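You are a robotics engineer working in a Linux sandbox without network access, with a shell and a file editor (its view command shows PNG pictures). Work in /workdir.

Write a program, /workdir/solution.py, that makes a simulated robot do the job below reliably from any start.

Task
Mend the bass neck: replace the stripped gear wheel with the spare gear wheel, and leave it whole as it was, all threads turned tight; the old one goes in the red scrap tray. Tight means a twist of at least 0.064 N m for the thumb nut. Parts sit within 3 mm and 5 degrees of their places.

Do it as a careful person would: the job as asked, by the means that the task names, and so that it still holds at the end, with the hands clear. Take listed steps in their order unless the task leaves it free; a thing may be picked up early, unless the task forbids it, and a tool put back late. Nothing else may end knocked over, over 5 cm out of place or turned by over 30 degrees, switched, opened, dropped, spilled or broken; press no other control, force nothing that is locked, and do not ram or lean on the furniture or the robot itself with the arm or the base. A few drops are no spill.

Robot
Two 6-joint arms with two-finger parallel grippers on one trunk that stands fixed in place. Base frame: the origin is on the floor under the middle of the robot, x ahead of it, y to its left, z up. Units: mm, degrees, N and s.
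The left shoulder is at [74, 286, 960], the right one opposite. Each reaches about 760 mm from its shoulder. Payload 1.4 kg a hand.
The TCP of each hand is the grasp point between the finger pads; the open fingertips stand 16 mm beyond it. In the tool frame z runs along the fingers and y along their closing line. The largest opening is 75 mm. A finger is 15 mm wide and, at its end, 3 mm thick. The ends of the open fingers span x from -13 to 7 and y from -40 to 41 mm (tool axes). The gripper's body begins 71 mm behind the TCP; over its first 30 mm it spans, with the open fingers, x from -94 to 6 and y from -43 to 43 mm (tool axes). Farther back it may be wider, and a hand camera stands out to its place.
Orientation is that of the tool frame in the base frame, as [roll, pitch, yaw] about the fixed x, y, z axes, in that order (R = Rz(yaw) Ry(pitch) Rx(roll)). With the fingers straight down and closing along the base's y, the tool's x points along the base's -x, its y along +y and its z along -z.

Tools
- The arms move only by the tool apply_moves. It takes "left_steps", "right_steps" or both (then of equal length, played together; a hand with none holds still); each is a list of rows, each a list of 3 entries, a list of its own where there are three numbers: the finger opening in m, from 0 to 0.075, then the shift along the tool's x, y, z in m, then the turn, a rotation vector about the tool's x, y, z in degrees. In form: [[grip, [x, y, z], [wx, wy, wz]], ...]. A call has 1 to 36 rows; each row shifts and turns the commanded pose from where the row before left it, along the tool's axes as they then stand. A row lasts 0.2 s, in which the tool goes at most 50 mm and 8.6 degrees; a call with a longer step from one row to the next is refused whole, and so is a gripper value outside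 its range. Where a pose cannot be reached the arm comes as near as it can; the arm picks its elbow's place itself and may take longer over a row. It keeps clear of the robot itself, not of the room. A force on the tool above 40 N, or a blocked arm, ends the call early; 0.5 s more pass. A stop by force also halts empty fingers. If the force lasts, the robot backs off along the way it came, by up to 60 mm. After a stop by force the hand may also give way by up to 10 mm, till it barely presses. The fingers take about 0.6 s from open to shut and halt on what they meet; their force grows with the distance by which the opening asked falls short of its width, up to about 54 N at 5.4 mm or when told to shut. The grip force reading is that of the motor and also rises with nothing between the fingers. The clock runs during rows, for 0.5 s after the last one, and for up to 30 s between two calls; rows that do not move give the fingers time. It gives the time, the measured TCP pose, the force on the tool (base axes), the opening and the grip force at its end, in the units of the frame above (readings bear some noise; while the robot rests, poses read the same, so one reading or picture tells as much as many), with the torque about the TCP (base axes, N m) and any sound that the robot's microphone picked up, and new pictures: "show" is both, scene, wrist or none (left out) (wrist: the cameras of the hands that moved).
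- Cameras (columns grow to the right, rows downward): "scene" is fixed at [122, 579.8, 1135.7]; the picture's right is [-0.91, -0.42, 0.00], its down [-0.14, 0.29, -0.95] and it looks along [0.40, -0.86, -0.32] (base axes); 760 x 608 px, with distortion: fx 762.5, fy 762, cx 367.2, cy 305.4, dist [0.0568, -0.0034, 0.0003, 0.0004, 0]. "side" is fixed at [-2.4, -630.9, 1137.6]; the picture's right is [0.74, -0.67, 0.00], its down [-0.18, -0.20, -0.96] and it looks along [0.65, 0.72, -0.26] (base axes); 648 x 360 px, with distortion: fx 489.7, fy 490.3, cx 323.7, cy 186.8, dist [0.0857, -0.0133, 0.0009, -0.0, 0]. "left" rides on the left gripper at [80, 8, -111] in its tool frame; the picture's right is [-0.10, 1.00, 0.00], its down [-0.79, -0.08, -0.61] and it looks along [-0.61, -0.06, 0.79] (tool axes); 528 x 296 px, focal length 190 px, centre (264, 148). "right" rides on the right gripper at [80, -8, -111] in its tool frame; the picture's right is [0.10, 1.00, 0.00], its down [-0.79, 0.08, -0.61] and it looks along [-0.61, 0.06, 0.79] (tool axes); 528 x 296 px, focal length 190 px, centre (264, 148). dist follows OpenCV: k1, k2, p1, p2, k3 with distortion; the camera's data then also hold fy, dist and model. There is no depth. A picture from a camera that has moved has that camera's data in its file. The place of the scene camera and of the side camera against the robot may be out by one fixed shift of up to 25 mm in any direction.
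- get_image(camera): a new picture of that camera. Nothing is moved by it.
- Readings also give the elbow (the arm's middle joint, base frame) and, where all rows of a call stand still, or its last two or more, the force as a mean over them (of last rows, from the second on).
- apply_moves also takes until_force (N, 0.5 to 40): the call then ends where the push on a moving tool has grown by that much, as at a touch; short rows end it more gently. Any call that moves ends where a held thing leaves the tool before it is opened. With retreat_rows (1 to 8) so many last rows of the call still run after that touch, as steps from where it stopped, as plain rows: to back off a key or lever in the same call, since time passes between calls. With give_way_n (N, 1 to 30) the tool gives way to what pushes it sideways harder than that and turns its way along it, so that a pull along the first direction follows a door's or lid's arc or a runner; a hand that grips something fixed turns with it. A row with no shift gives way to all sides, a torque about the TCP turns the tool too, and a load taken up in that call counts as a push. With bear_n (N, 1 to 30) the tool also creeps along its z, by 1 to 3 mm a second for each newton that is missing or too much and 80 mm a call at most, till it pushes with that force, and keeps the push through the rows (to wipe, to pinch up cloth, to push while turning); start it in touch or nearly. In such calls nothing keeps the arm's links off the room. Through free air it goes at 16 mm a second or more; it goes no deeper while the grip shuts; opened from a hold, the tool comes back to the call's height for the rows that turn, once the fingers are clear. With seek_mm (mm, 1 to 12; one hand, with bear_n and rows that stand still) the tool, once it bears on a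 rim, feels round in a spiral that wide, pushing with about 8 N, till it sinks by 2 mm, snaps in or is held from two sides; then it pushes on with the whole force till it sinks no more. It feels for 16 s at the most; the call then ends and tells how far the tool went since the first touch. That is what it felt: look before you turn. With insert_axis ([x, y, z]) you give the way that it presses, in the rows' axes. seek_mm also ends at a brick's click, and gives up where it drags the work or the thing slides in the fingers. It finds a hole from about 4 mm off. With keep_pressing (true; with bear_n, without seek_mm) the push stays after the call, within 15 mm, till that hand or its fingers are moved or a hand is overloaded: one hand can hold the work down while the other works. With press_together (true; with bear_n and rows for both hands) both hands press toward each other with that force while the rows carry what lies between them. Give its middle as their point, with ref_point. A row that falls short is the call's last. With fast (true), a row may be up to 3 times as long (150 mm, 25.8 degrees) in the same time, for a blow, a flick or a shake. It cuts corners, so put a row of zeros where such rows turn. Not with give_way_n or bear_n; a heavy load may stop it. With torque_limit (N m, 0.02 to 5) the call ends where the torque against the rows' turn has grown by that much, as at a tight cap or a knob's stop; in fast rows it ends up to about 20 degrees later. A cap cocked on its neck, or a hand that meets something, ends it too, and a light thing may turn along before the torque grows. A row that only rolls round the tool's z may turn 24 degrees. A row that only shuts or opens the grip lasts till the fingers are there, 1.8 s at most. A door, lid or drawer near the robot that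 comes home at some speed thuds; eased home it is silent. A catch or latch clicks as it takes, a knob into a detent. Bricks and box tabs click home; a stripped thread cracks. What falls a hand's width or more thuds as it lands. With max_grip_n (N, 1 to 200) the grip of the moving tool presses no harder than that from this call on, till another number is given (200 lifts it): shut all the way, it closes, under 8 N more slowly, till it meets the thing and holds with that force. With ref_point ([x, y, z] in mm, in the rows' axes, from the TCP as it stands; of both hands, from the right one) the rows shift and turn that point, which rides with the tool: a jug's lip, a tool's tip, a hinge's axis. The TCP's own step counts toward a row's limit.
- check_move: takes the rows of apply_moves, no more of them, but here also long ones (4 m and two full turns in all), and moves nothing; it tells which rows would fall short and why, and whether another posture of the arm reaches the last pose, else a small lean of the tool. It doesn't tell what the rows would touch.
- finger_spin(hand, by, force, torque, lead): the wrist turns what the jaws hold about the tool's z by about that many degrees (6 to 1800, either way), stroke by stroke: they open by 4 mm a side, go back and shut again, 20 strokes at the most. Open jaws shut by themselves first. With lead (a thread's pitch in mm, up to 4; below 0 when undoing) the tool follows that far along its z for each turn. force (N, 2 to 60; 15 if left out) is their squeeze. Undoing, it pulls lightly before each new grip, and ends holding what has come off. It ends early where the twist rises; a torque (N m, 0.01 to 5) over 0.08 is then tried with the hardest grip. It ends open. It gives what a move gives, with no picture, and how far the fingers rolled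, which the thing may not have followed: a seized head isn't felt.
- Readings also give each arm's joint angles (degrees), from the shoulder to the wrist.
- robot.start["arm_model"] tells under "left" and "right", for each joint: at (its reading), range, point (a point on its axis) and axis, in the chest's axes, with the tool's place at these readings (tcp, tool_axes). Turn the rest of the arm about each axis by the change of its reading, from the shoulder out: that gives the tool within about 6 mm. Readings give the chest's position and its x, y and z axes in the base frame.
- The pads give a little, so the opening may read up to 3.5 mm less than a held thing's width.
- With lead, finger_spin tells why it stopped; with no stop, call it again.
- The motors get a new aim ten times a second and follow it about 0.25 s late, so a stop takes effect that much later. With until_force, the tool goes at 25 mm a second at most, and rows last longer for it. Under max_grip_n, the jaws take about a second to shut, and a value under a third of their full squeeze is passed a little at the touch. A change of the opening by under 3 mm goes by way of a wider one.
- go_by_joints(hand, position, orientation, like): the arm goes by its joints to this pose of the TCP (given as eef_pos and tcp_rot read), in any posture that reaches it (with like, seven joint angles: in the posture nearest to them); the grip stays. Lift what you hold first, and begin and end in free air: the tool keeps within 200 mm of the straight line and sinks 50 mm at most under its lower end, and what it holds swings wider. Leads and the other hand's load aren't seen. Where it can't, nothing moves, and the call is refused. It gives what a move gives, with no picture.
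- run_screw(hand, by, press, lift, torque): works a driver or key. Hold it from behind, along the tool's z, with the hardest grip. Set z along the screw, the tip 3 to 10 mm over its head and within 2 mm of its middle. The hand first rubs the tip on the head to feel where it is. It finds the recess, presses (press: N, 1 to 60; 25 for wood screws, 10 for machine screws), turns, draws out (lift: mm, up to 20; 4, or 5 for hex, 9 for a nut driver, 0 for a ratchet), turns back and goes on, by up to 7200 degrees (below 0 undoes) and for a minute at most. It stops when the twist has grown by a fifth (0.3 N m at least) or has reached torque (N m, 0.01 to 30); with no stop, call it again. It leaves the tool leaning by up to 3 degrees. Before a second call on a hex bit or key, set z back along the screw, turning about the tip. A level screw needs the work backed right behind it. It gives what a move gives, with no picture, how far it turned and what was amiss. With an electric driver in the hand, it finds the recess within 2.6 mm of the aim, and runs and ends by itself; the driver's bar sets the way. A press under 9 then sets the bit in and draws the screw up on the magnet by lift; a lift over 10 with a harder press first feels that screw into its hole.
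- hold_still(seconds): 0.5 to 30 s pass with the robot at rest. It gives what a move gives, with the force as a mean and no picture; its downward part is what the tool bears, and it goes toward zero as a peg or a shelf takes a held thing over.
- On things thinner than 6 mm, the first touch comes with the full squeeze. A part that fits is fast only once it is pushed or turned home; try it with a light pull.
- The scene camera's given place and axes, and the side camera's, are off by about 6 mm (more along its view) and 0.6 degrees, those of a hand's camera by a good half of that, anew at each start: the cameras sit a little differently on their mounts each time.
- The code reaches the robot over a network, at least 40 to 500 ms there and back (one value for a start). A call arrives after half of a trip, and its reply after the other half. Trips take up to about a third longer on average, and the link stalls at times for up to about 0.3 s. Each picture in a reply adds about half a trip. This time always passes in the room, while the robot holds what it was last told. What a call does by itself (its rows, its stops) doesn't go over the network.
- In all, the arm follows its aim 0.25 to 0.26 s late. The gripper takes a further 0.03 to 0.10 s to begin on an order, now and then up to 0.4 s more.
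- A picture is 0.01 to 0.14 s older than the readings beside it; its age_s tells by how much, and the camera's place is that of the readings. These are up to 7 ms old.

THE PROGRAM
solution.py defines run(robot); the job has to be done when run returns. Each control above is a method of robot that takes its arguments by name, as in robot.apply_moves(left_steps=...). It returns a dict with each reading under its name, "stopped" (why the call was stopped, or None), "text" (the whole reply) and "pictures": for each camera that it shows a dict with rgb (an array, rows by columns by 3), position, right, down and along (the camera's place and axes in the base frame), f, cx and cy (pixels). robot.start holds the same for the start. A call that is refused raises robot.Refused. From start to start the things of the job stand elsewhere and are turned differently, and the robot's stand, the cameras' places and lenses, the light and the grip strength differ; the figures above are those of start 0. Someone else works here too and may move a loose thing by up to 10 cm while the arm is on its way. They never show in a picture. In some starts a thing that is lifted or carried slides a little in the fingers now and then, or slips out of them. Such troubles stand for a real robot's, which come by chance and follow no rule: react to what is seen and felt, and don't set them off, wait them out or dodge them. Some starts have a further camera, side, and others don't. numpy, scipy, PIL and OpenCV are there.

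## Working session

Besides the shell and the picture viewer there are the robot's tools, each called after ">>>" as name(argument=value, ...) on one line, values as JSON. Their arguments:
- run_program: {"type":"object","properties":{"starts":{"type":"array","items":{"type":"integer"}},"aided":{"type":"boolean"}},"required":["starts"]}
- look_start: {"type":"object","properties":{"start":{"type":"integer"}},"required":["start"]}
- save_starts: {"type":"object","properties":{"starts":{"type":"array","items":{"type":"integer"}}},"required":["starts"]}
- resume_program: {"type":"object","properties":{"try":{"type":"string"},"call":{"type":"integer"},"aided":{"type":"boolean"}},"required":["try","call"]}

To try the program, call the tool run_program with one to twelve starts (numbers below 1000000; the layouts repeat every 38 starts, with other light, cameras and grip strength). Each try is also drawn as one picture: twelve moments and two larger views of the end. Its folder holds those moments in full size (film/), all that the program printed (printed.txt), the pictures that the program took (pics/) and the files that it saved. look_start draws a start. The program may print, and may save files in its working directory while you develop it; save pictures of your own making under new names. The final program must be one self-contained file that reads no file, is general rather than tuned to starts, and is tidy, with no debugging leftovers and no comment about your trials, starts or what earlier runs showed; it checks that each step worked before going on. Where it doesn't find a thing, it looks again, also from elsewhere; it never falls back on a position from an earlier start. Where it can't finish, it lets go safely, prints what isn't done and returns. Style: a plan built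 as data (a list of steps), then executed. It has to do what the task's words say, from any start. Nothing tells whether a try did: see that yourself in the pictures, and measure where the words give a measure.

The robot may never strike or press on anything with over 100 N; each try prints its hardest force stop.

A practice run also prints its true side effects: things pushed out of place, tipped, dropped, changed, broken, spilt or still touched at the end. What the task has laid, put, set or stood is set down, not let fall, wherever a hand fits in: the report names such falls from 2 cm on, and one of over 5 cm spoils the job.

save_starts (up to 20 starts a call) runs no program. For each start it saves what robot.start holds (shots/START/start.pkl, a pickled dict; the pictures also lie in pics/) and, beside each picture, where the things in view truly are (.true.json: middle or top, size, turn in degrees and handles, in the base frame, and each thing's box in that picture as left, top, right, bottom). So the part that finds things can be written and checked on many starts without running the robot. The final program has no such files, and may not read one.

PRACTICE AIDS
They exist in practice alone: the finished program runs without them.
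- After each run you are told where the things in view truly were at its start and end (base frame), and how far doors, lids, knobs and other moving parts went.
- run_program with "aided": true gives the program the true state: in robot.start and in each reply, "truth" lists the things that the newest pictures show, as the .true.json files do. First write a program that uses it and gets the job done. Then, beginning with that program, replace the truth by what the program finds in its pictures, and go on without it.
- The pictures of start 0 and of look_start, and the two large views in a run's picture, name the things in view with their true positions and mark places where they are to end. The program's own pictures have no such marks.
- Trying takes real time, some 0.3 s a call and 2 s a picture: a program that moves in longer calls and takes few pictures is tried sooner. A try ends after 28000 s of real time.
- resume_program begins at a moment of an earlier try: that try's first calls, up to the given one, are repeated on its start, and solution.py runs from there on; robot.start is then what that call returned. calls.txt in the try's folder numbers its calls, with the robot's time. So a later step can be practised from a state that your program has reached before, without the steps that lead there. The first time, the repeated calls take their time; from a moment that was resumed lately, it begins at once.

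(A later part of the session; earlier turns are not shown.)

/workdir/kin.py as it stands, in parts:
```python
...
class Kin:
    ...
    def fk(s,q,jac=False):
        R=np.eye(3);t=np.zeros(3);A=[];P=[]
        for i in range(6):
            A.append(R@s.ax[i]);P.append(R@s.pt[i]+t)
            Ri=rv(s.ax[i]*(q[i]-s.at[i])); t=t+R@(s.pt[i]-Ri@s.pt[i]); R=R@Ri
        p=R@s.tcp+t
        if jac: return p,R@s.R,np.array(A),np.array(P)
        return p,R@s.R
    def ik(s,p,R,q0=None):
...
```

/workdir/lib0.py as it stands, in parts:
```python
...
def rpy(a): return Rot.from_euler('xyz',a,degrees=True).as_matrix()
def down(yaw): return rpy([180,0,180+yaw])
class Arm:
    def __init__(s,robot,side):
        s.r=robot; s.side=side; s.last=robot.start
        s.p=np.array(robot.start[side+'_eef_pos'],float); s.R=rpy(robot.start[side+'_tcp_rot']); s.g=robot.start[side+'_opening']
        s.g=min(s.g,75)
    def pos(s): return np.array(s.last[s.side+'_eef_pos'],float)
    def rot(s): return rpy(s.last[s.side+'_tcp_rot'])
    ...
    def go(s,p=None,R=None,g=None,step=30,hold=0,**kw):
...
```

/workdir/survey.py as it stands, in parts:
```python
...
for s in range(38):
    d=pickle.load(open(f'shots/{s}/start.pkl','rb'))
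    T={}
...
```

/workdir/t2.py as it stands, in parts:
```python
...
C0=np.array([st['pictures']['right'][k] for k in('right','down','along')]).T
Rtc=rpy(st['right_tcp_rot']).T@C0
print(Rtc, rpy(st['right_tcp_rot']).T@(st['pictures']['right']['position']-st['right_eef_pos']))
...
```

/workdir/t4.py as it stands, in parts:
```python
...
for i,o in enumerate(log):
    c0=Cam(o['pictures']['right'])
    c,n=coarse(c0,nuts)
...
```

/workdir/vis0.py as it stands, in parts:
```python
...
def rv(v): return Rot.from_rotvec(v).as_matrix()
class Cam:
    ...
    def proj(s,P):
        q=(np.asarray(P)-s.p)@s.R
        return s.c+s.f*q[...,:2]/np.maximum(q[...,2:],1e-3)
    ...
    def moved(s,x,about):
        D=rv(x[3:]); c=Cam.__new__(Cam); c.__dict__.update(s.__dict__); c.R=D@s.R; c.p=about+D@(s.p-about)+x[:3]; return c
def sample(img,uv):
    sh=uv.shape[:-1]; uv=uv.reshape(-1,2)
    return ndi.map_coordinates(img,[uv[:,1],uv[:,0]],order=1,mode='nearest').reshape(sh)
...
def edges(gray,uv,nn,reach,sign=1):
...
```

View /workdir/pics/a.png

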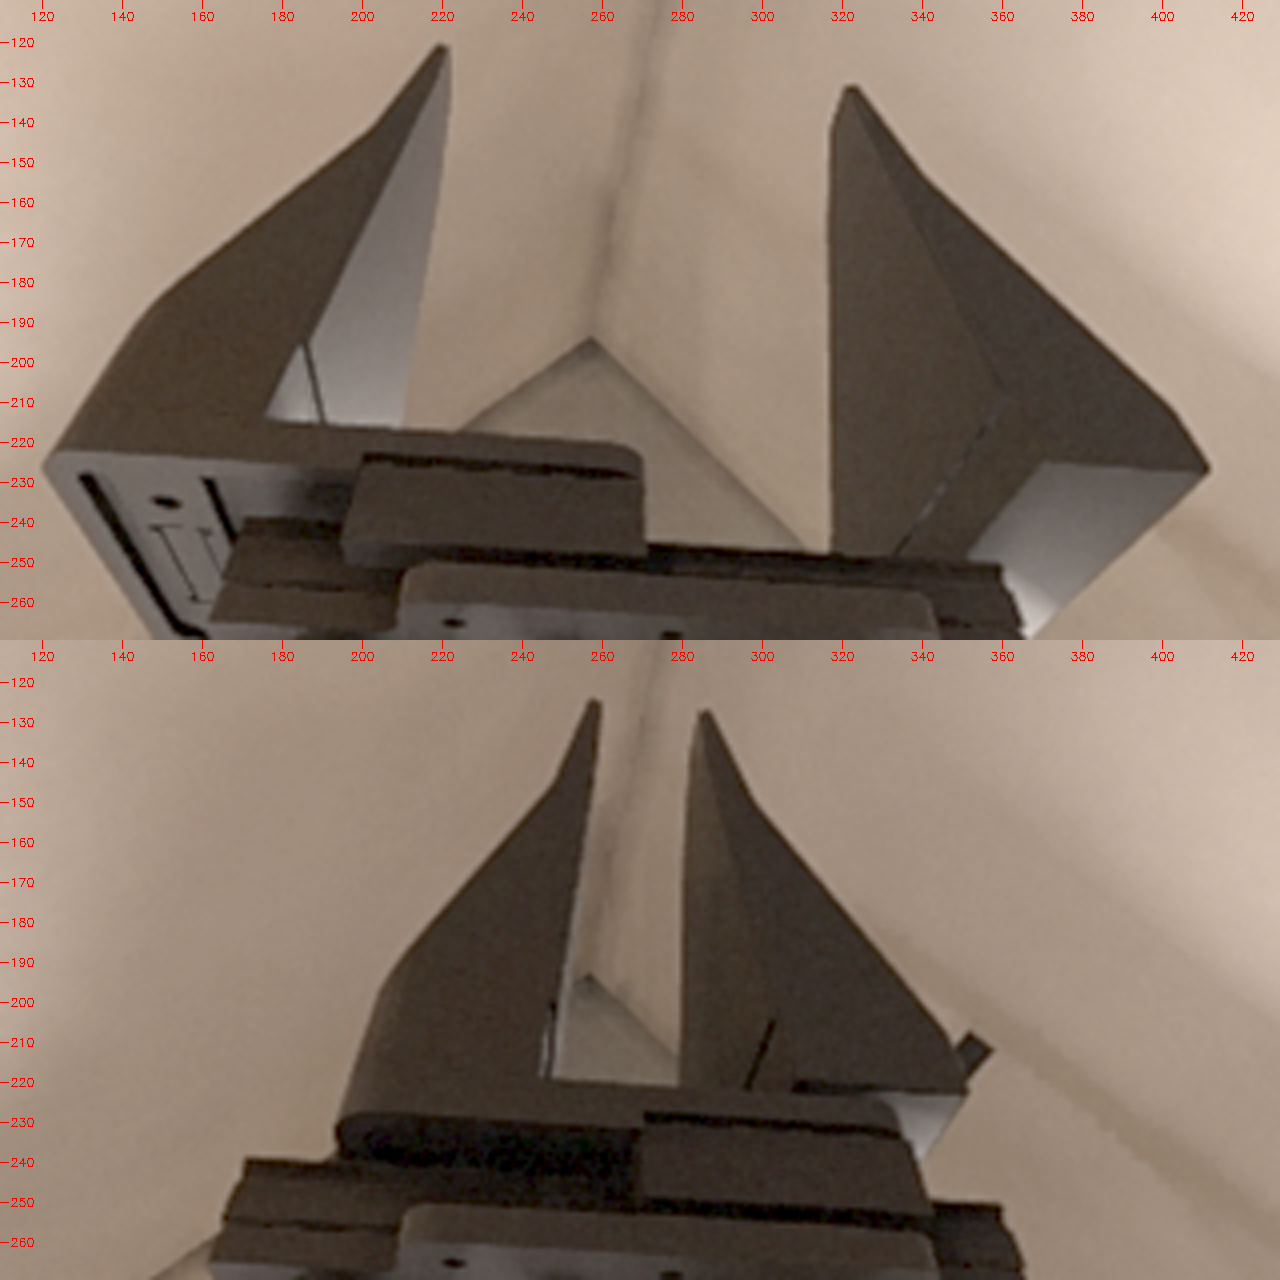

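```bash
cd /workdir; cat > fing.py <<'E'
import pickle,numpy as np
from vis0 import *
from lib0 import rpy
from scipy.optimize import least_squares
from scipy.sparse import lil_matrix
np.set_printoptions(precision=2,suppress=True,linewidth=200)
Rs=[]
for s in range(38):
    st=pickle.load(open(f'shots/{s}/start.pkl','rb'))
    Rs.append(rpy(st['right_tcp_rot']).T@Cam(st['pictures']['right']).R)
R0=Rot.from_matrix(Rs).mean().as_matrix(); p0=np.array([80.3,-8,-110.6]); print(R0.round(4).tolist())
def mk(pic,side):
    pic=dict(pic)
    if side=='left': pic['rgb']=pic['rgb'][:,::-1]
    return Cam(pic,R0,p0)
log=pickle.load(open('runs/006_start1/log.pkl','rb'))
# order: I3 I2 I1 I0 O0 O1 O2 O3
px={1:([(317,215),(316.5,165),(317.5,141),(321,130.5),(324,131),(340,153),(402,211),(412,226)],[(279.3,211),(280.5,161),(282.5,137),(284,127),(287,127),(297.5,149),(345,206),(351,222)]),
   -1:([(211,208),(219,157),(222,131),(221.5,120.5),(218.5,120),(203,141),(148,186),(123,222)],[(249,212),(256.5,161),(259,135),(259.5,124),(256.5,124),(248,145),(207,192),(195,228)])}
c=mk(log[0]['pictures']['right'],'right')
V=[]
for sg in (1,-1):
    for a,b in zip(*px[sg]):
        f=lambda P: np.r_[c.proj(P+[0,sg*37.5,0])-a,c.proj(P+[0,sg*9,0])-b]
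        V.append(least_squares(f,np.zeros(3)).x)
V=np.array(V).reshape(2,8,3);print(V)
NS=[8,5,3,1,8,14,5]
def pts(V,g):
    P=[];T=[]
    for k,sg in enumerate((1,-1)):
        for i,n in enumerate(NS):
            t=((np.arange(n)+1)/(n+1))[:,None]
            P.append(V[k,i]*(1-t)+V[k,i+1]*t+[0,sg*g/2,0]); T.append(np.tile(sg*(V[k,i+1]-V[k,i]),(n,1)))
    return np.concatenate(P),np.concatenate(T)
def geo(c,V,g):
    P,T=pts(V,g); uv=c.proj(P); t=c.proj(P+.01*T)-uv; n=np.c_[t[:,1],-t[:,0]]; return P,uv,n/np.linalg.norm(n,axis=1)[:,None]
views=[];X=[]
for h,side in enumerate(('right','left')):
    for o in log: views.append((len(X),mk(o['pictures'][side],side),o[side+'_opening'],side))
    X.append(np.zeros(6))
import glob
for f in sorted(glob.glob('shots/*/start.pkl')):
    if f=='shots/1/start.pkl': continue
    st=pickle.load(open(f,'rb'))
    for side in('right','left'):
        views.append((len(X),mk(st['pictures'][side],side),st[side+'_opening'],side)); X.append(np.zeros(6))
X=np.array(X)
G=np.stack(np.meshgrid(*[np.arange(-10,10.1,1)]*3),-1).reshape(-1,3)
done=set()
for k,c,g,side in views:
    if k in done: continue
    done.add(k)
    P,uv,n=geo(c,V,g); L=ndi.gaussian_filter(np.log(c.rgb.mean(2)+10),.8)
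    U=c.proj(P[None]-G[:,None]); sc=np.clip(sample(L,U+1.5*n)-sample(L,U-1.5*n),-.2,.4).mean(1)
    X[k,:3]=G[sc.argmax()]
V0=V.copy()
for reach in (3,2,1.5,1.5):
    M=[]
    for k,c,g,side in views:
        P,uv,n=geo(c.moved(X[k],p0),V,g); off,s=edges(c.rgb.mean(2),uv,n,reach); M.append((uv+off[:,None]*n,np.clip((s-5)/15,0,1)))
    def f(z):
        V=z[:48].reshape(2,8,3);X=z[48:].reshape(-1,6);r=[]
        for (k,c,g,side),(m,w) in zip(views,M):
            P,uv,n=geo(c.moved(X[k],p0),V,g); r.append(((uv-m)*n).sum(1)*w/.2)
        return np.r_[np.concatenate(r),(V-V0).ravel()/15,(X/[2.5,2.5,2.5,.005,.005,.005]).ravel()]
    z=np.r_[V.ravel(),X.ravel()]; npt=len(M[0][1])
    for it in range(3):
        r=f(z); J=np.zeros((len(r),len(z)))
        for j in range(48): y=z.copy(); y[j]+=1e-3; J[:,j]=(f(y)-r)/1e-3
        own=np.r_[np.repeat([v[0] for v in views],npt),-np.ones(48),np.repeat(np.arange(len(X)),6)].astype(int)
        for j in range(6):
            h=1e-3 if j<3 else 1e-5; y=z.copy(); y[48+j::6]+=h; d=(f(y)-r)/h; i=np.where(own>=0)[0]; J[i,48+own[i]*6+j]=d[i]
        w=np.ones(len(r)); nn=npt*len(views); w[:nn]=1/(1+(r[:nn]/(reach))**2)
        z=z-np.linalg.solve(J.T@(J*w[:,None]),J.T@(w*r))
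    V=z[:48].reshape(2,8,3);X=z[48:].reshape(-1,6)
    r=f(z)[:nn].reshape(len(views),-1)*.2; print(reach,np.median(abs(r)),np.sort(np.median(abs(r),1))[-5:])
print(V); print(X.mean(0),X[:,:3].std(0),np.degrees(X[:,3:].std(0)),abs(X[:,:3]).max(0)); print(X[:4],X[::2].mean(0),X[1::2].mean(0))
pickle.dump((V,R0,p0),open('fing.pkl','wb'))
E
time python3 fing.py
```

```text
[[0.0973, -0.7868, -0.6095], [0.9953, 0.0768, 0.0598], [-0.0003, -0.6124, 0.7906]]
[[[-41.59   6.62 -28.62]
  [-16.74   5.68  -0.96]
  [ -4.27   6.44  13.87]
  [  6.5    5.73  12.01]
  [  6.73   7.92  11.63]
  [  5.99  12.5  -13.39]
  [  6.75  29.09 -56.31]
  [  6.57  29.16 -64.2 ]]

 [[-46.48   2.44 -26.09]
  [-16.8    5.18  -1.39]
  [ -2.09   5.62  12.28]
  [  6.31   5.24  14.18]
  [  6.25   2.99  14.27]
  [  6.21  -1.71 -12.86]
  [  2.91 -19.6  -48.92]
  [  4.24 -19.8  -68.68]]]
3 0.09125108050643413 [0.12 0.14 0.15 0.16 0.16]
2 0.07351673603463436 [0.11 0.11 0.11 0.12 0.12]
1.5 0.07858747961403814 [0.11 0.11 0.11 0.11 0.13]
1.5 0.07703551694271724 [0.11 0.11 0.11 0.11 0.14]
[[[-43.85   1.99 -26.87]
  [-17.75   0.3    2.36]
  [ -4.5    0.15  16.3 ]
  [  6.87   0.68  16.52]
  [  5.48   3.11  14.86]
  [  5.76   7.52 -11.  ]
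  [  5.83  25.29 -53.1 ]
  [  5.98  25.32 -64.22]]

 [[-48.5   -3.13 -22.98]
  [-18.86  -0.28   1.68]
  [ -4.34   0.18  14.45]
  [  5.74  -0.31  16.82]
  [  5.64  -3.53  10.87]
  [  6.05  -7.35 -11.64]
  [  5.61 -23.57 -49.28]
  [  3.43 -25.16 -68.14]]]
[ 0.    0.03 -0.01  0.   -0.   -0.  ] [2.74 2.34 3.1 ] [0.24 0.25 0.19] [7.6  7.21 8.73]
[[-0.24 -4.69  2.51  0.01 -0.   -0.01]
 [-7.6   0.45  3.67 -0.    0.   -0.  ]
 [ 0.2  -0.85  0.92  0.01 -0.01  0.  ]
 [ 3.6  -0.64  2.1  -0.   -0.    0.  ]] [ 0.27  0.54 -0.43  0.    0.   -0.  ] [-0.27 -0.48  0.41 -0.   -0.   -0.  ]
real	0m27.412s
user	0m27.958s
sys	0m1.197s
```

```bash
cd /workdir; cat > fing2.py <<'E'
exec(open('fing.py').read().split("NS=[")[0].replace('print(V)',''))
src=open('fing.py').read()
V=np.array([(-44,2.2,-26.5),(-18,.3,2),(-4.4,0,15.5),(6,.2,16.4),(5.7,2.5,16),(5.9,7.4,-11.2),(5.8,24.5,-51.2)])
body="NS=["+src.split("NS=[")[1]
body=body.replace("NS=[8,5,3,1,8,14,5]","NS=[8,5,4,2,8,12]").replace("P.append(V[k,i]*(1-t)+V[k,i+1]*t+[0,sg*g/2,0]); T.append(np.tile(sg*(V[k,i+1]-V[k,i]),(n,1)))","m=np.array([1,sg,1]);P.append((V[i]*(1-t)+V[i+1]*t+[0,g/2,0])*m); T.append(np.tile(sg*m*(V[i+1]-V[i]),(n,1)))")
body=body.replace("reshape(2,8,3)","reshape(7,3)").replace("48","21").replace(".ravel()/15",".ravel()/.5")
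exec(body)
for k,c,g,side in views[:10]:
    x=X[k].copy()
    P,uv,n=geo(c.moved(x,p0),V,g); off,s=edges(c.rgb.mean(2),uv,n,1.5); m=uv+off[:,None]*n
    f=lambda x: np.r_[((c.moved(x,p0).proj(P)-m)*n).sum(1)/.2,x/[2.7,2.7,2.7,.0055,.0055,.0055]]
    y=least_squares(f,x,loss='soft_l1',x_scale=[1]*3+[.01]*3).x
    D=rv(y[3:]); tip=np.array([0,0,13.]); print(g,y[:3],np.degrees(y[3:]),p0+y[:3]+D@rv(x[3:]).T@(tip-p0-x[:3])-tip)
E
python3 fing2.py | tail -26
```

```text
3 0.0886162010605062 [0.12 0.13 0.13 0.15 0.16]
2 0.07941382748509479 [0.11 0.11 0.11 0.12 0.13]
1.5 0.07508620972706909 [0.1  0.11 0.11 0.11 0.11]
1.5 0.07456502991314587 [0.1  0.11 0.11 0.11 0.12]
[[-43.96   2.05 -26.55]
 [-17.84   0.2    1.77]
 [ -4.81   0.12  15.71]
 [  5.14   0.19  15.94]
 [  5.87   2.58  16.37]
 [  5.94   7.5  -11.1 ]
 [  6.32  24.03 -51.39]]
[ 0.11 -0.06  0.08 -0.    0.    0.  ] [2.71 2.51 2.94] [0.23 0.25 0.18] [7.38 7.23 8.14]
[[-0.19 -4.94  2.26  0.01 -0.   -0.01]
 [-7.38  0.1   3.54 -0.    0.   -0.  ]
 [ 0.65 -1.6   0.8   0.   -0.01 -0.  ]
 [ 3.71 -0.65  1.77 -0.    0.    0.  ]] [ 0.32  0.45 -0.25  0.    0.   -0.  ] [-0.1  -0.57  0.41 -0.   -0.    0.  ]
74.9 [-0.32 -5.3   2.42] [ 0.62 -0.05 -0.57] [-0.09 -0.03  0.16]
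55.0 [-0.07 -4.97  2.03] [ 0.66 -0.03 -0.41] [ 0.16 -0.   -0.2 ]
35.9 [-0.45 -4.83  2.77] [ 0.66 -0.04 -0.4 ] [-0.25  0.11  0.52]
17.9 [-1.24 -6.11  3.37] [ 0.53  0.05 -1.13] [-0.67  0.12  1.23]
5.9 [-0.62 -5.06  2.76] [ 0.75 -0.03 -0.61] [-0.33  0.    0.56]
74.9 [-7.41  0.42  3.55] [-0.1   0.11 -0.03] [-0.01  0.04  0.04]
55.0 [-7.28  0.01  3.36] [-0.18  0.08 -0.18] [ 0.08 -0.01 -0.2 ]
35.9 [-7.42  0.08  3.64] [-0.18  0.1  -0.15] [-0.03  0.02  0.1 ]
17.9 [-7.55 -0.11  3.91] [-0.19  0.07 -0.29] [-0.19  0.04  0.34]
5.9 [-7.5  -0.53  3.41] [-0.11  0.13 -0.65] [ 0.03 -0.09 -0.08]
```

```bash
cd /workdir; cat > t5.py <<'E'
import pickle
from vis0 import *
from kin import Kin
from lib0 import rpy
np.set_printoptions(precision=2,suppress=True,linewidth=200,formatter={'float':lambda x:'%6.2f'%x})
log=pickle.load(open('runs/004_start0/log.pkl','rb')); fit=pickle.load(open('fit4.pkl','rb'))
st=pickle.load(open('shots/0/start.pkl','rb')); K=Kin(st,'right')
V,R0,p0=pickle.load(open('fing.pkl','rb'))
xm=np.array([0.65,-1.6,0.8,0,0,0]); 
D=[]
for i,(o,(p,R,I)) in enumerate(zip(log,fit)):
    if np.sort(I['n'])[1]<36 or (i<27 and i%5): continue
    Rt=Cam(o['pictures']['right']).R@R0.T
    q,e=K.ik(np.array(o['right_eef_pos']),Rt,np.radians(np.array(o['right_joint angles'])[[0,1,3,4,5,6]]))
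    D.append((i,q,p,R,I['cov'][:6,:6]))
ctr=np.array([450.3,-68.8,822])
def tau(q):
    p,R,A,P=K.fk(q,True); t=np.zeros(6)
    M=[(1,(P[1]+P[2])/2,1.5),(2,(P[2]+P[3])/2,1.),(3,P[3],.5),(5,p+R@[-44,0,-110],1.)]
    for l,c,m in M:
        for j in range(l+1): t[j]+=A[j]@np.cross(c-P[j],[0,0,-9.81*m])/1000
    return t
def res(z,show=False):
    r=[]
    for k,(i,q,p,R,C) in enumerate(D):
        b=z[18+6*k:24+6*k]
        pt,Rt=K.fk(q+np.radians(z[:6]+b+z[12:18]*tau(q))); pc=pt+Rt@(p0+xm[:3]+z[6:9]); Rc=Rt@rv(np.radians(z[9:12]))@R0
        Dm=Rc@R.T; e=np.r_[pc+Dm@(p-ctr)*-1-ctr,Rot.from_matrix(Dm).as_rotvec()]
        r+=[np.linalg.solve(np.linalg.cholesky(C),e),b/SB]
        if show: print(i,b,e[:3],np.degrees(e[3:]),tau(q)[1:5])
    return np.r_[np.concatenate(r),z[:6]/3,z[6:9]/.5,z[9:12]/.5,z[12:18]/SG]
SB=.15
for SG in (1e-4,.5):
    s=least_squares(res,np.zeros(18+6*len(D))); print(s.cost,s.x[:18])
res(s.x,True)
E
python3 t5.py
```

```text
262.5789799793914 [ -0.23   4.07  -5.99   5.84   1.93  -2.53  -0.57   0.18  -1.02   0.17  -0.61  -0.37  -0.00  -0.00  -0.00   0.00   0.00  -0.00]
255.2558256237714 [ -0.23   3.92  -1.41   5.89   1.92  -2.52  -0.52   0.18  -0.90   0.19  -0.62  -0.38   0.00   0.02  -0.96   0.88   0.39  -0.00]
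0 [ -0.16  -0.01   0.25   0.21   0.09  -0.04] [  0.02   0.02  -0.01] [ -0.21   0.27  -0.08] [ 10.09   4.80   0.00  -0.00]
5 [ -0.05   0.01   0.18   0.12   0.03  -0.06] [  0.01   0.03   0.02] [ -0.20   0.22  -0.08] [ 10.18   4.81   0.01  -0.00]
15 [ -0.24   0.02   0.22   0.16   0.10  -0.11] [  0.04   0.01  -0.05] [ -0.27   0.23  -0.12] [ 10.14   4.78  -0.01  -0.00]
20 [ -0.05   0.06   0.21   0.12   0.04  -0.06] [  0.00   0.02  -0.00] [ -0.18   0.22  -0.08] [ 10.11   4.76  -0.01  -0.00]
25 [ -0.07   0.06   0.22   0.13   0.01  -0.09] [  0.04   0.01  -0.05] [ -0.26   0.24  -0.11] [ 10.10   4.76  -0.01  -0.00]
27 [ -0.05   0.02   0.25   0.19  -0.05  -0.09] [  0.11  -0.01  -0.15] [ -0.31   0.19  -0.13] [ 10.09   4.76  -0.01  -0.00]
28 [  0.37  -0.04   0.06   0.01  -0.07   0.17] [ -0.01   0.05   0.30] [  0.31   0.39   0.01] [ 10.24   4.71  -0.08   0.07]
29 [ -0.01  -0.15  -0.34  -0.34   0.10   0.39] [ -0.23  -0.43   0.53] [  2.51  -0.66   0.58] [ 12.21   4.97   0.04   0.08]
30 [ -0.09   0.07   0.12   0.06  -0.03   0.06] [  0.01   0.02   0.02] [ -0.14   0.13  -0.02] [ 10.09   4.75  -0.14  -0.02]
31 [ -0.12  -0.11  -0.26  -0.11   0.15  -0.14] [ -0.03   0.02   0.03] [  0.41  -0.48   0.08] [ 11.55   4.79  -0.14   0.06]
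32 [  0.20   0.07   0.16   0.07  -0.03  -0.07] [  0.01   0.00   0.01] [ -0.08   0.17  -0.04] [ 10.15   4.78  -0.05  -0.01]
33 [ -0.24   0.05  -0.26  -0.36   0.16  -0.08] [ -0.09  -0.06   0.02] [  0.64  -0.75   0.16] [ 12.28   4.96   0.03   0.01]
34 [  0.06  -0.09  -0.12   0.01   0.02  -0.12] [  0.13  -0.03  -0.30] [  0.11  -0.39  -0.03] [ 11.26   4.76  -0.13   0.03]
35 [  0.17  -0.10  -0.11   0.08  -0.12   0.07] [  0.08  -0.00  -0.21] [  0.23  -0.40   0.04] [ 11.32   4.84  -0.01   0.01]
36 [ -0.04  -0.10  -0.02   0.02  -0.08  -0.11] [ -0.00  -0.03  -0.06] [ -0.11   0.01  -0.00] [ 10.58   4.64  -0.13  -0.04]
38 [ -0.21   0.23   0.20   0.03   0.14  -0.19] [  0.09  -0.02   0.00] [ -0.35   0.54   0.08] [ 13.03   5.12   0.21   0.01]
39 [ -0.20   0.06   0.25   0.31   0.10  -0.22] [  0.08   0.00  -0.03] [ -0.30   0.47   0.07] [ 13.03   5.12   0.22   0.01]
41 [  0.21   0.15   0.17   0.12  -0.00  -0.08] [ -0.01   0.12  -0.16] [  0.13  -0.15  -0.05] [ 10.53   5.00   0.13   0.02]
43 [  0.42  -0.15  -0.42  -0.35  -0.36   0.17] [  0.03   0.05  -0.21] [  0.18  -0.64  -0.08] [ 11.12   4.90  -0.04   0.00]
44 [  0.07   0.08   0.11   0.19  -0.13   0.23] [ -0.04  -0.12   0.20] [  0.04  -0.30  -0.02] [ 10.92   5.11   0.22  -0.03]
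48 [  0.42  -0.05  -0.15  -0.10  -0.19   0.16] [  0.06   0.06  -0.04] [  0.20  -0.36   0.00] [ 11.32   4.85  -0.08   0.06]
50 [ -0.06   0.16   0.27   0.10  -0.29   0.06] [ -0.07   0.00   0.16] [ -0.32   0.13  -0.05] [  9.85   4.92   0.06  -0.07]
51 [  0.01   0.19   0.11   0.06   0.10   0.00] [ -0.02   0.12  -0.14] [  0.20  -0.17  -0.05] [ 10.20   4.94   0.04   0.06]
52 [ -0.11   0.04  -0.13   0.00   0.03   0.01] [ -0.19   0.23  -0.21] [  0.36  -0.34  -0.16] [ 10.87   4.84  -0.02   0.06]
53 [ -0.23   0.16   0.26   0.14   0.17  -0.23] [  0.03  -0.02   0.04] [ -0.15   0.06  -0.07] [ 10.02   4.94   0.09  -0.05]
55 [  0.07  -0.24  -0.47  -0.32   0.03   0.36] [ -0.04  -0.81   1.01] [  0.11  -1.20  -0.31] [ 12.47   4.95   0.00   0.05]
56 [ -0.05  -0.38  -0.77  -0.56   0.07  -0.01] [ -0.19  -0.23   0.21] [  0.02  -0.28  -0.11] [  9.17   4.93   0.12   0.06]
```

```bash
cd /workdir; cat > solution.py <<'E'
import sys; sys.path.insert(0,'/workdir')
from lib0 import *
from kin import Kin
np.set_printoptions(precision=2,suppress=True,linewidth=200,formatter={'float':lambda x:'%6.2f'%x})
def run(robot):
    L=Arm(robot,'left');R=Arm(robot,'right');K=Kin(robot.start,'right')
    L.go([260,300,1000])
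    R.go([404,-61,900],down(45))
    rng=np.random.default_rng(0)
    d=np.radians([.2,.5,.45,.3,.12,.25])*[1,1,1,-1,1,1]
    def play(poses):
        rows=[]
        for p,M in poses:
            rows.append([.03,list(R.R.T@(p-R.p)/1000),list(Rot.from_matrix(R.R.T@M).as_rotvec(degrees=True))]);R.p=p;R.R=M
        R.last=robot.apply_moves(right_steps=rows)
    V={'none':[0,0,0],
       'A':list(np.linspace(2,0.2,12)*(-1)**np.arange(12))+[0],
       'A3':list(np.linspace(3,0.3,12)*(-1)**np.arange(12))+[0],
       'A24':list(np.linspace(2.2,0.2,24)*(-1)**np.arange(24))+[0],
       'B':list(np.repeat(np.linspace(1.8,0.3,10)*(-1)**np.arange(10),2))+[0]}
    for name,amp in V.items():
        E=[];Q=[]
        for i in range(10):
            p=np.array([404,-61,880])+rng.uniform(-6,6,3)
            q,e=K.ik(p,down(45))
            play([(p,down(45))]*2+[K.fk(q+a*d) for a in amp])
            E.append(R.pos()-p); Q.append(np.degrees(K.ik(R.pos(),R.rot())[0]-q))
        print(name,np.mean(E,0),np.std(E,0),np.mean(Q,0),np.std(Q,0),R.last['clock'])
E
```

```text
(no output)
```

>>> run_program(starts=[0,2], aided=true)

```text
start 0: the program ran to its end; ended at 225 s after 52 calls; force stops 0; side effects: none; picture: runs/007_start0/film.png
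truly, at the start (base frame, mm): brass gear wheel middle [458.0, -115.0, 805.0], turned 135.0 degrees; nylon thrust washer middle [458.0, -115.0, 812.0], turned 135.0 degrees; brass gear wheel middle [496.0, -76.0, 805.0], turned 135.0 degrees; nylon thrust washer middle [496.0, -76.0, 812.0], turned 135.0 degrees; spare gear wheel middle [309.0, 65.0, 744.0], turned -153.0 degrees; nylon thrust washer middle [404.0, -61.0, 812.0], turned 135.0 degrees; brass gear wheel middle [443.0, -23.0, 805.0], turned 135.0 degrees; nylon thrust washer middle [443.0, -23.0, 812.0], turned 135.0 degrees; thumb nut middle [458.0, -115.0, 818.0], turned 135.0 degrees; thumb nut middle [496.0, -76.0, 818.0], turned 135.0 degrees; thumb nut middle [404.0, -61.0, 818.0], turned 135.0 degrees; thumb nut middle [443.0, -23.0, 818.0], turned 135.0 degrees; stripped gear wheel middle [404.0, -61.0, 805.0], turned 135.0 degrees; red scrap tray top [530.0, 123.0, 744.0], turned -56.0 degrees; red pole magnet middle [339.0, 144.0, 752.0], turned -45.0 degrees; blue pole magnet middle [371.0, 113.0, 752.0], turned -45.0 degrees
truly, at the end (base frame, mm): brass gear wheel middle [458.0, -115.0, 805.0], turned 135.0 degrees; nylon thrust washer middle [458.0, -115.0, 812.0], turned 135.0 degrees; brass gear wheel middle [496.0, -76.0, 805.0], turned 135.0 degrees; nylon thrust washer middle [496.0, -76.0, 812.0], turned 135.0 degrees; spare gear wheel middle [309.0, 65.0, 744.0], turned -153.0 degrees; nylon thrust washer middle [404.0, -61.0, 812.0], turned 135.0 degrees; brass gear wheel middle [443.0, -23.0, 805.0], turned 135.0 degrees; nylon thrust washer middle [443.0, -23.0, 812.0], turned 135.0 degrees; thumb nut middle [458.0, -115.0, 818.0], turned 135.0 degrees; thumb nut middle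 [496.0, -76.0, 818.0], turned 135.0 degrees; thumb nut middle [404.0, -61.0, 818.0], turned 135.0 degrees; thumb nut middle [443.0, -23.0, 818.0], turned 135.0 degrees; stripped gear wheel middle [404.0, -61.0, 805.0], turned 135.0 degrees; red scrap tray top [530.0, 123.0, 744.0], turned -56.0 degrees; blue pole magnet middle [371.0, 113.0, 752.0], turned -45.0 degrees; red pole magnet middle [400.0, 143.0, 752.0], turned -45.0 degrees
none [ -0.26   0.88  -1.20] [  1.07   1.08   2.56] [  0.08   0.28  -0.19   0.05  -0.08   0.03] [  0.14   0.42   0.46   0.35   0.03   0.18] 25.2
A [  0.48   0.53   0.02] [  0.81   0.75   0.91] [  0.02   0.09  -0.18   0.00  -0.01  -0.00] [  0.11   0.12   0.27   0.20   0.06   0.09] 65.3
A3 [  0.27   0.12  -0.30] [  0.90   0.83   1.50] [ -0.00   0.10  -0.10   0.00   0.02  -0.00] [  0.10   0.29   0.52   0.28   0.10   0.09] 105.0
A24 [  0.46   0.11   0.88] [  0.77   0.82   1.34] [ -0.03   0.21  -0.56   0.43  -0.01  -0.01] [  0.08   0.15   0.41   0.29   0.05   0.10] 169.1
B [ -0.53  -0.27  -0.87] [  0.99   0.53   1.31] [ -0.00   0.34  -0.33   0.38  -0.02   0.07] [  0.06   0.23   0.44   0.24   0.05   0.11] 225.1

start 2: the program ran to its end; ended at 206 s after 52 calls; force stops 0; side effects: none; picture: runs/007_start2/film.png
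truly, at the start (base frame, mm): brass gear wheel middle [458.0, -115.0, 805.0], turned 135.0 degrees; nylon thrust washer middle [458.0, -115.0, 812.0], turned 135.0 degrees; brass gear wheel middle [496.0, -76.0, 805.0], turned 135.0 degrees; nylon thrust washer middle [496.0, -76.0, 812.0], turned 135.0 degrees; spare gear wheel middle [293.0, 79.0, 744.0], turned 23.0 degrees; nylon thrust washer middle [404.0, -61.0, 812.0], turned 135.0 degrees; brass gear wheel middle [443.0, -23.0, 805.0], turned 135.0 degrees; nylon thrust washer middle [443.0, -23.0, 812.0], turned 135.0 degrees; thumb nut middle [458.0, -115.0, 818.0], turned 135.0 degrees; thumb nut middle [496.0, -76.0, 818.0], turned 135.0 degrees; thumb nut middle [404.0, -61.0, 818.0], turned 135.0 degrees; thumb nut middle [443.0, -23.0, 818.0], turned 135.0 degrees; stripped gear wheel middle [404.0, -61.0, 805.0], turned 135.0 degrees; red scrap tray top [636.0, 93.0, 744.0], turned -24.0 degrees; red pole magnet middle [339.0, 144.0, 752.0], turned -45.0 degrees; blue pole magnet middle [371.0, 113.0, 752.0], turned -45.0 degrees
truly, at the end (base frame, mm): brass gear wheel middle [458.0, -115.0, 805.0], turned 135.0 degrees; nylon thrust washer middle [458.0, -115.0, 812.0], turned 135.0 degrees; brass gear wheel middle [496.0, -76.0, 805.0], turned 135.0 degrees; nylon thrust washer middle [496.0, -76.0, 812.0], turned 135.0 degrees; spare gear wheel middle [293.0, 79.0, 744.0], turned 23.0 degrees; nylon thrust washer middle [404.0, -61.0, 812.0], turned 135.0 degrees; brass gear wheel middle [443.0, -23.0, 805.0], turned 135.0 degrees; nylon thrust washer middle [443.0, -23.0, 812.0], turned 135.0 degrees; thumb nut middle [458.0, -115.0, 818.0], turned 135.0 degrees; thumb nut middle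 [496.0, -76.0, 818.0], turned 135.0 degrees; thumb nut middle [404.0, -61.0, 818.0], turned 135.0 degrees; thumb nut middle [443.0, -23.0, 818.0], turned 135.0 degrees; stripped gear wheel middle [404.0, -61.0, 805.0], turned 135.0 degrees; red scrap tray top [636.0, 93.0, 744.0], turned -24.0 degrees; blue pole magnet middle [371.0, 113.0, 752.0], turned -45.0 degrees; red pole magnet middle [400.0, 143.0, 752.0], turned -45.0 degrees
none [ -0.20   0.03  -1.80] [  0.91   1.29   2.46] [  0.02   0.40  -0.24   0.16  -0.01  -0.02] [  0.16   0.45   0.31   0.27   0.03   0.19] 20.7
A [ -0.20  -0.08  -0.04] [  0.48   0.37   1.01] [  0.00   0.04  -0.06   0.09  -0.02  -0.04] [  0.04   0.16   0.21   0.14   0.07   0.07] 57.1
A3 [ -0.29  -0.19   0.21] [  0.58   0.73   0.77] [  0.01  -0.04   0.03   0.06  -0.00  -0.03] [  0.05   0.17   0.37   0.20   0.08   0.06] 93.5
A24 [ -0.56  -0.91  -0.10] [  0.40   0.47   1.00] [ -0.05   0.04   0.01   0.22   0.00  -0.10] [  0.04   0.13   0.24   0.20   0.05   0.10] 153.9
B [ -1.27  -0.98  -0.13] [  0.52   0.27   1.19] [ -0.02  -0.04   0.16   0.22  -0.01   0.07] [  0.06   0.16   0.14   0.13   0.08   0.13] 206.2
```

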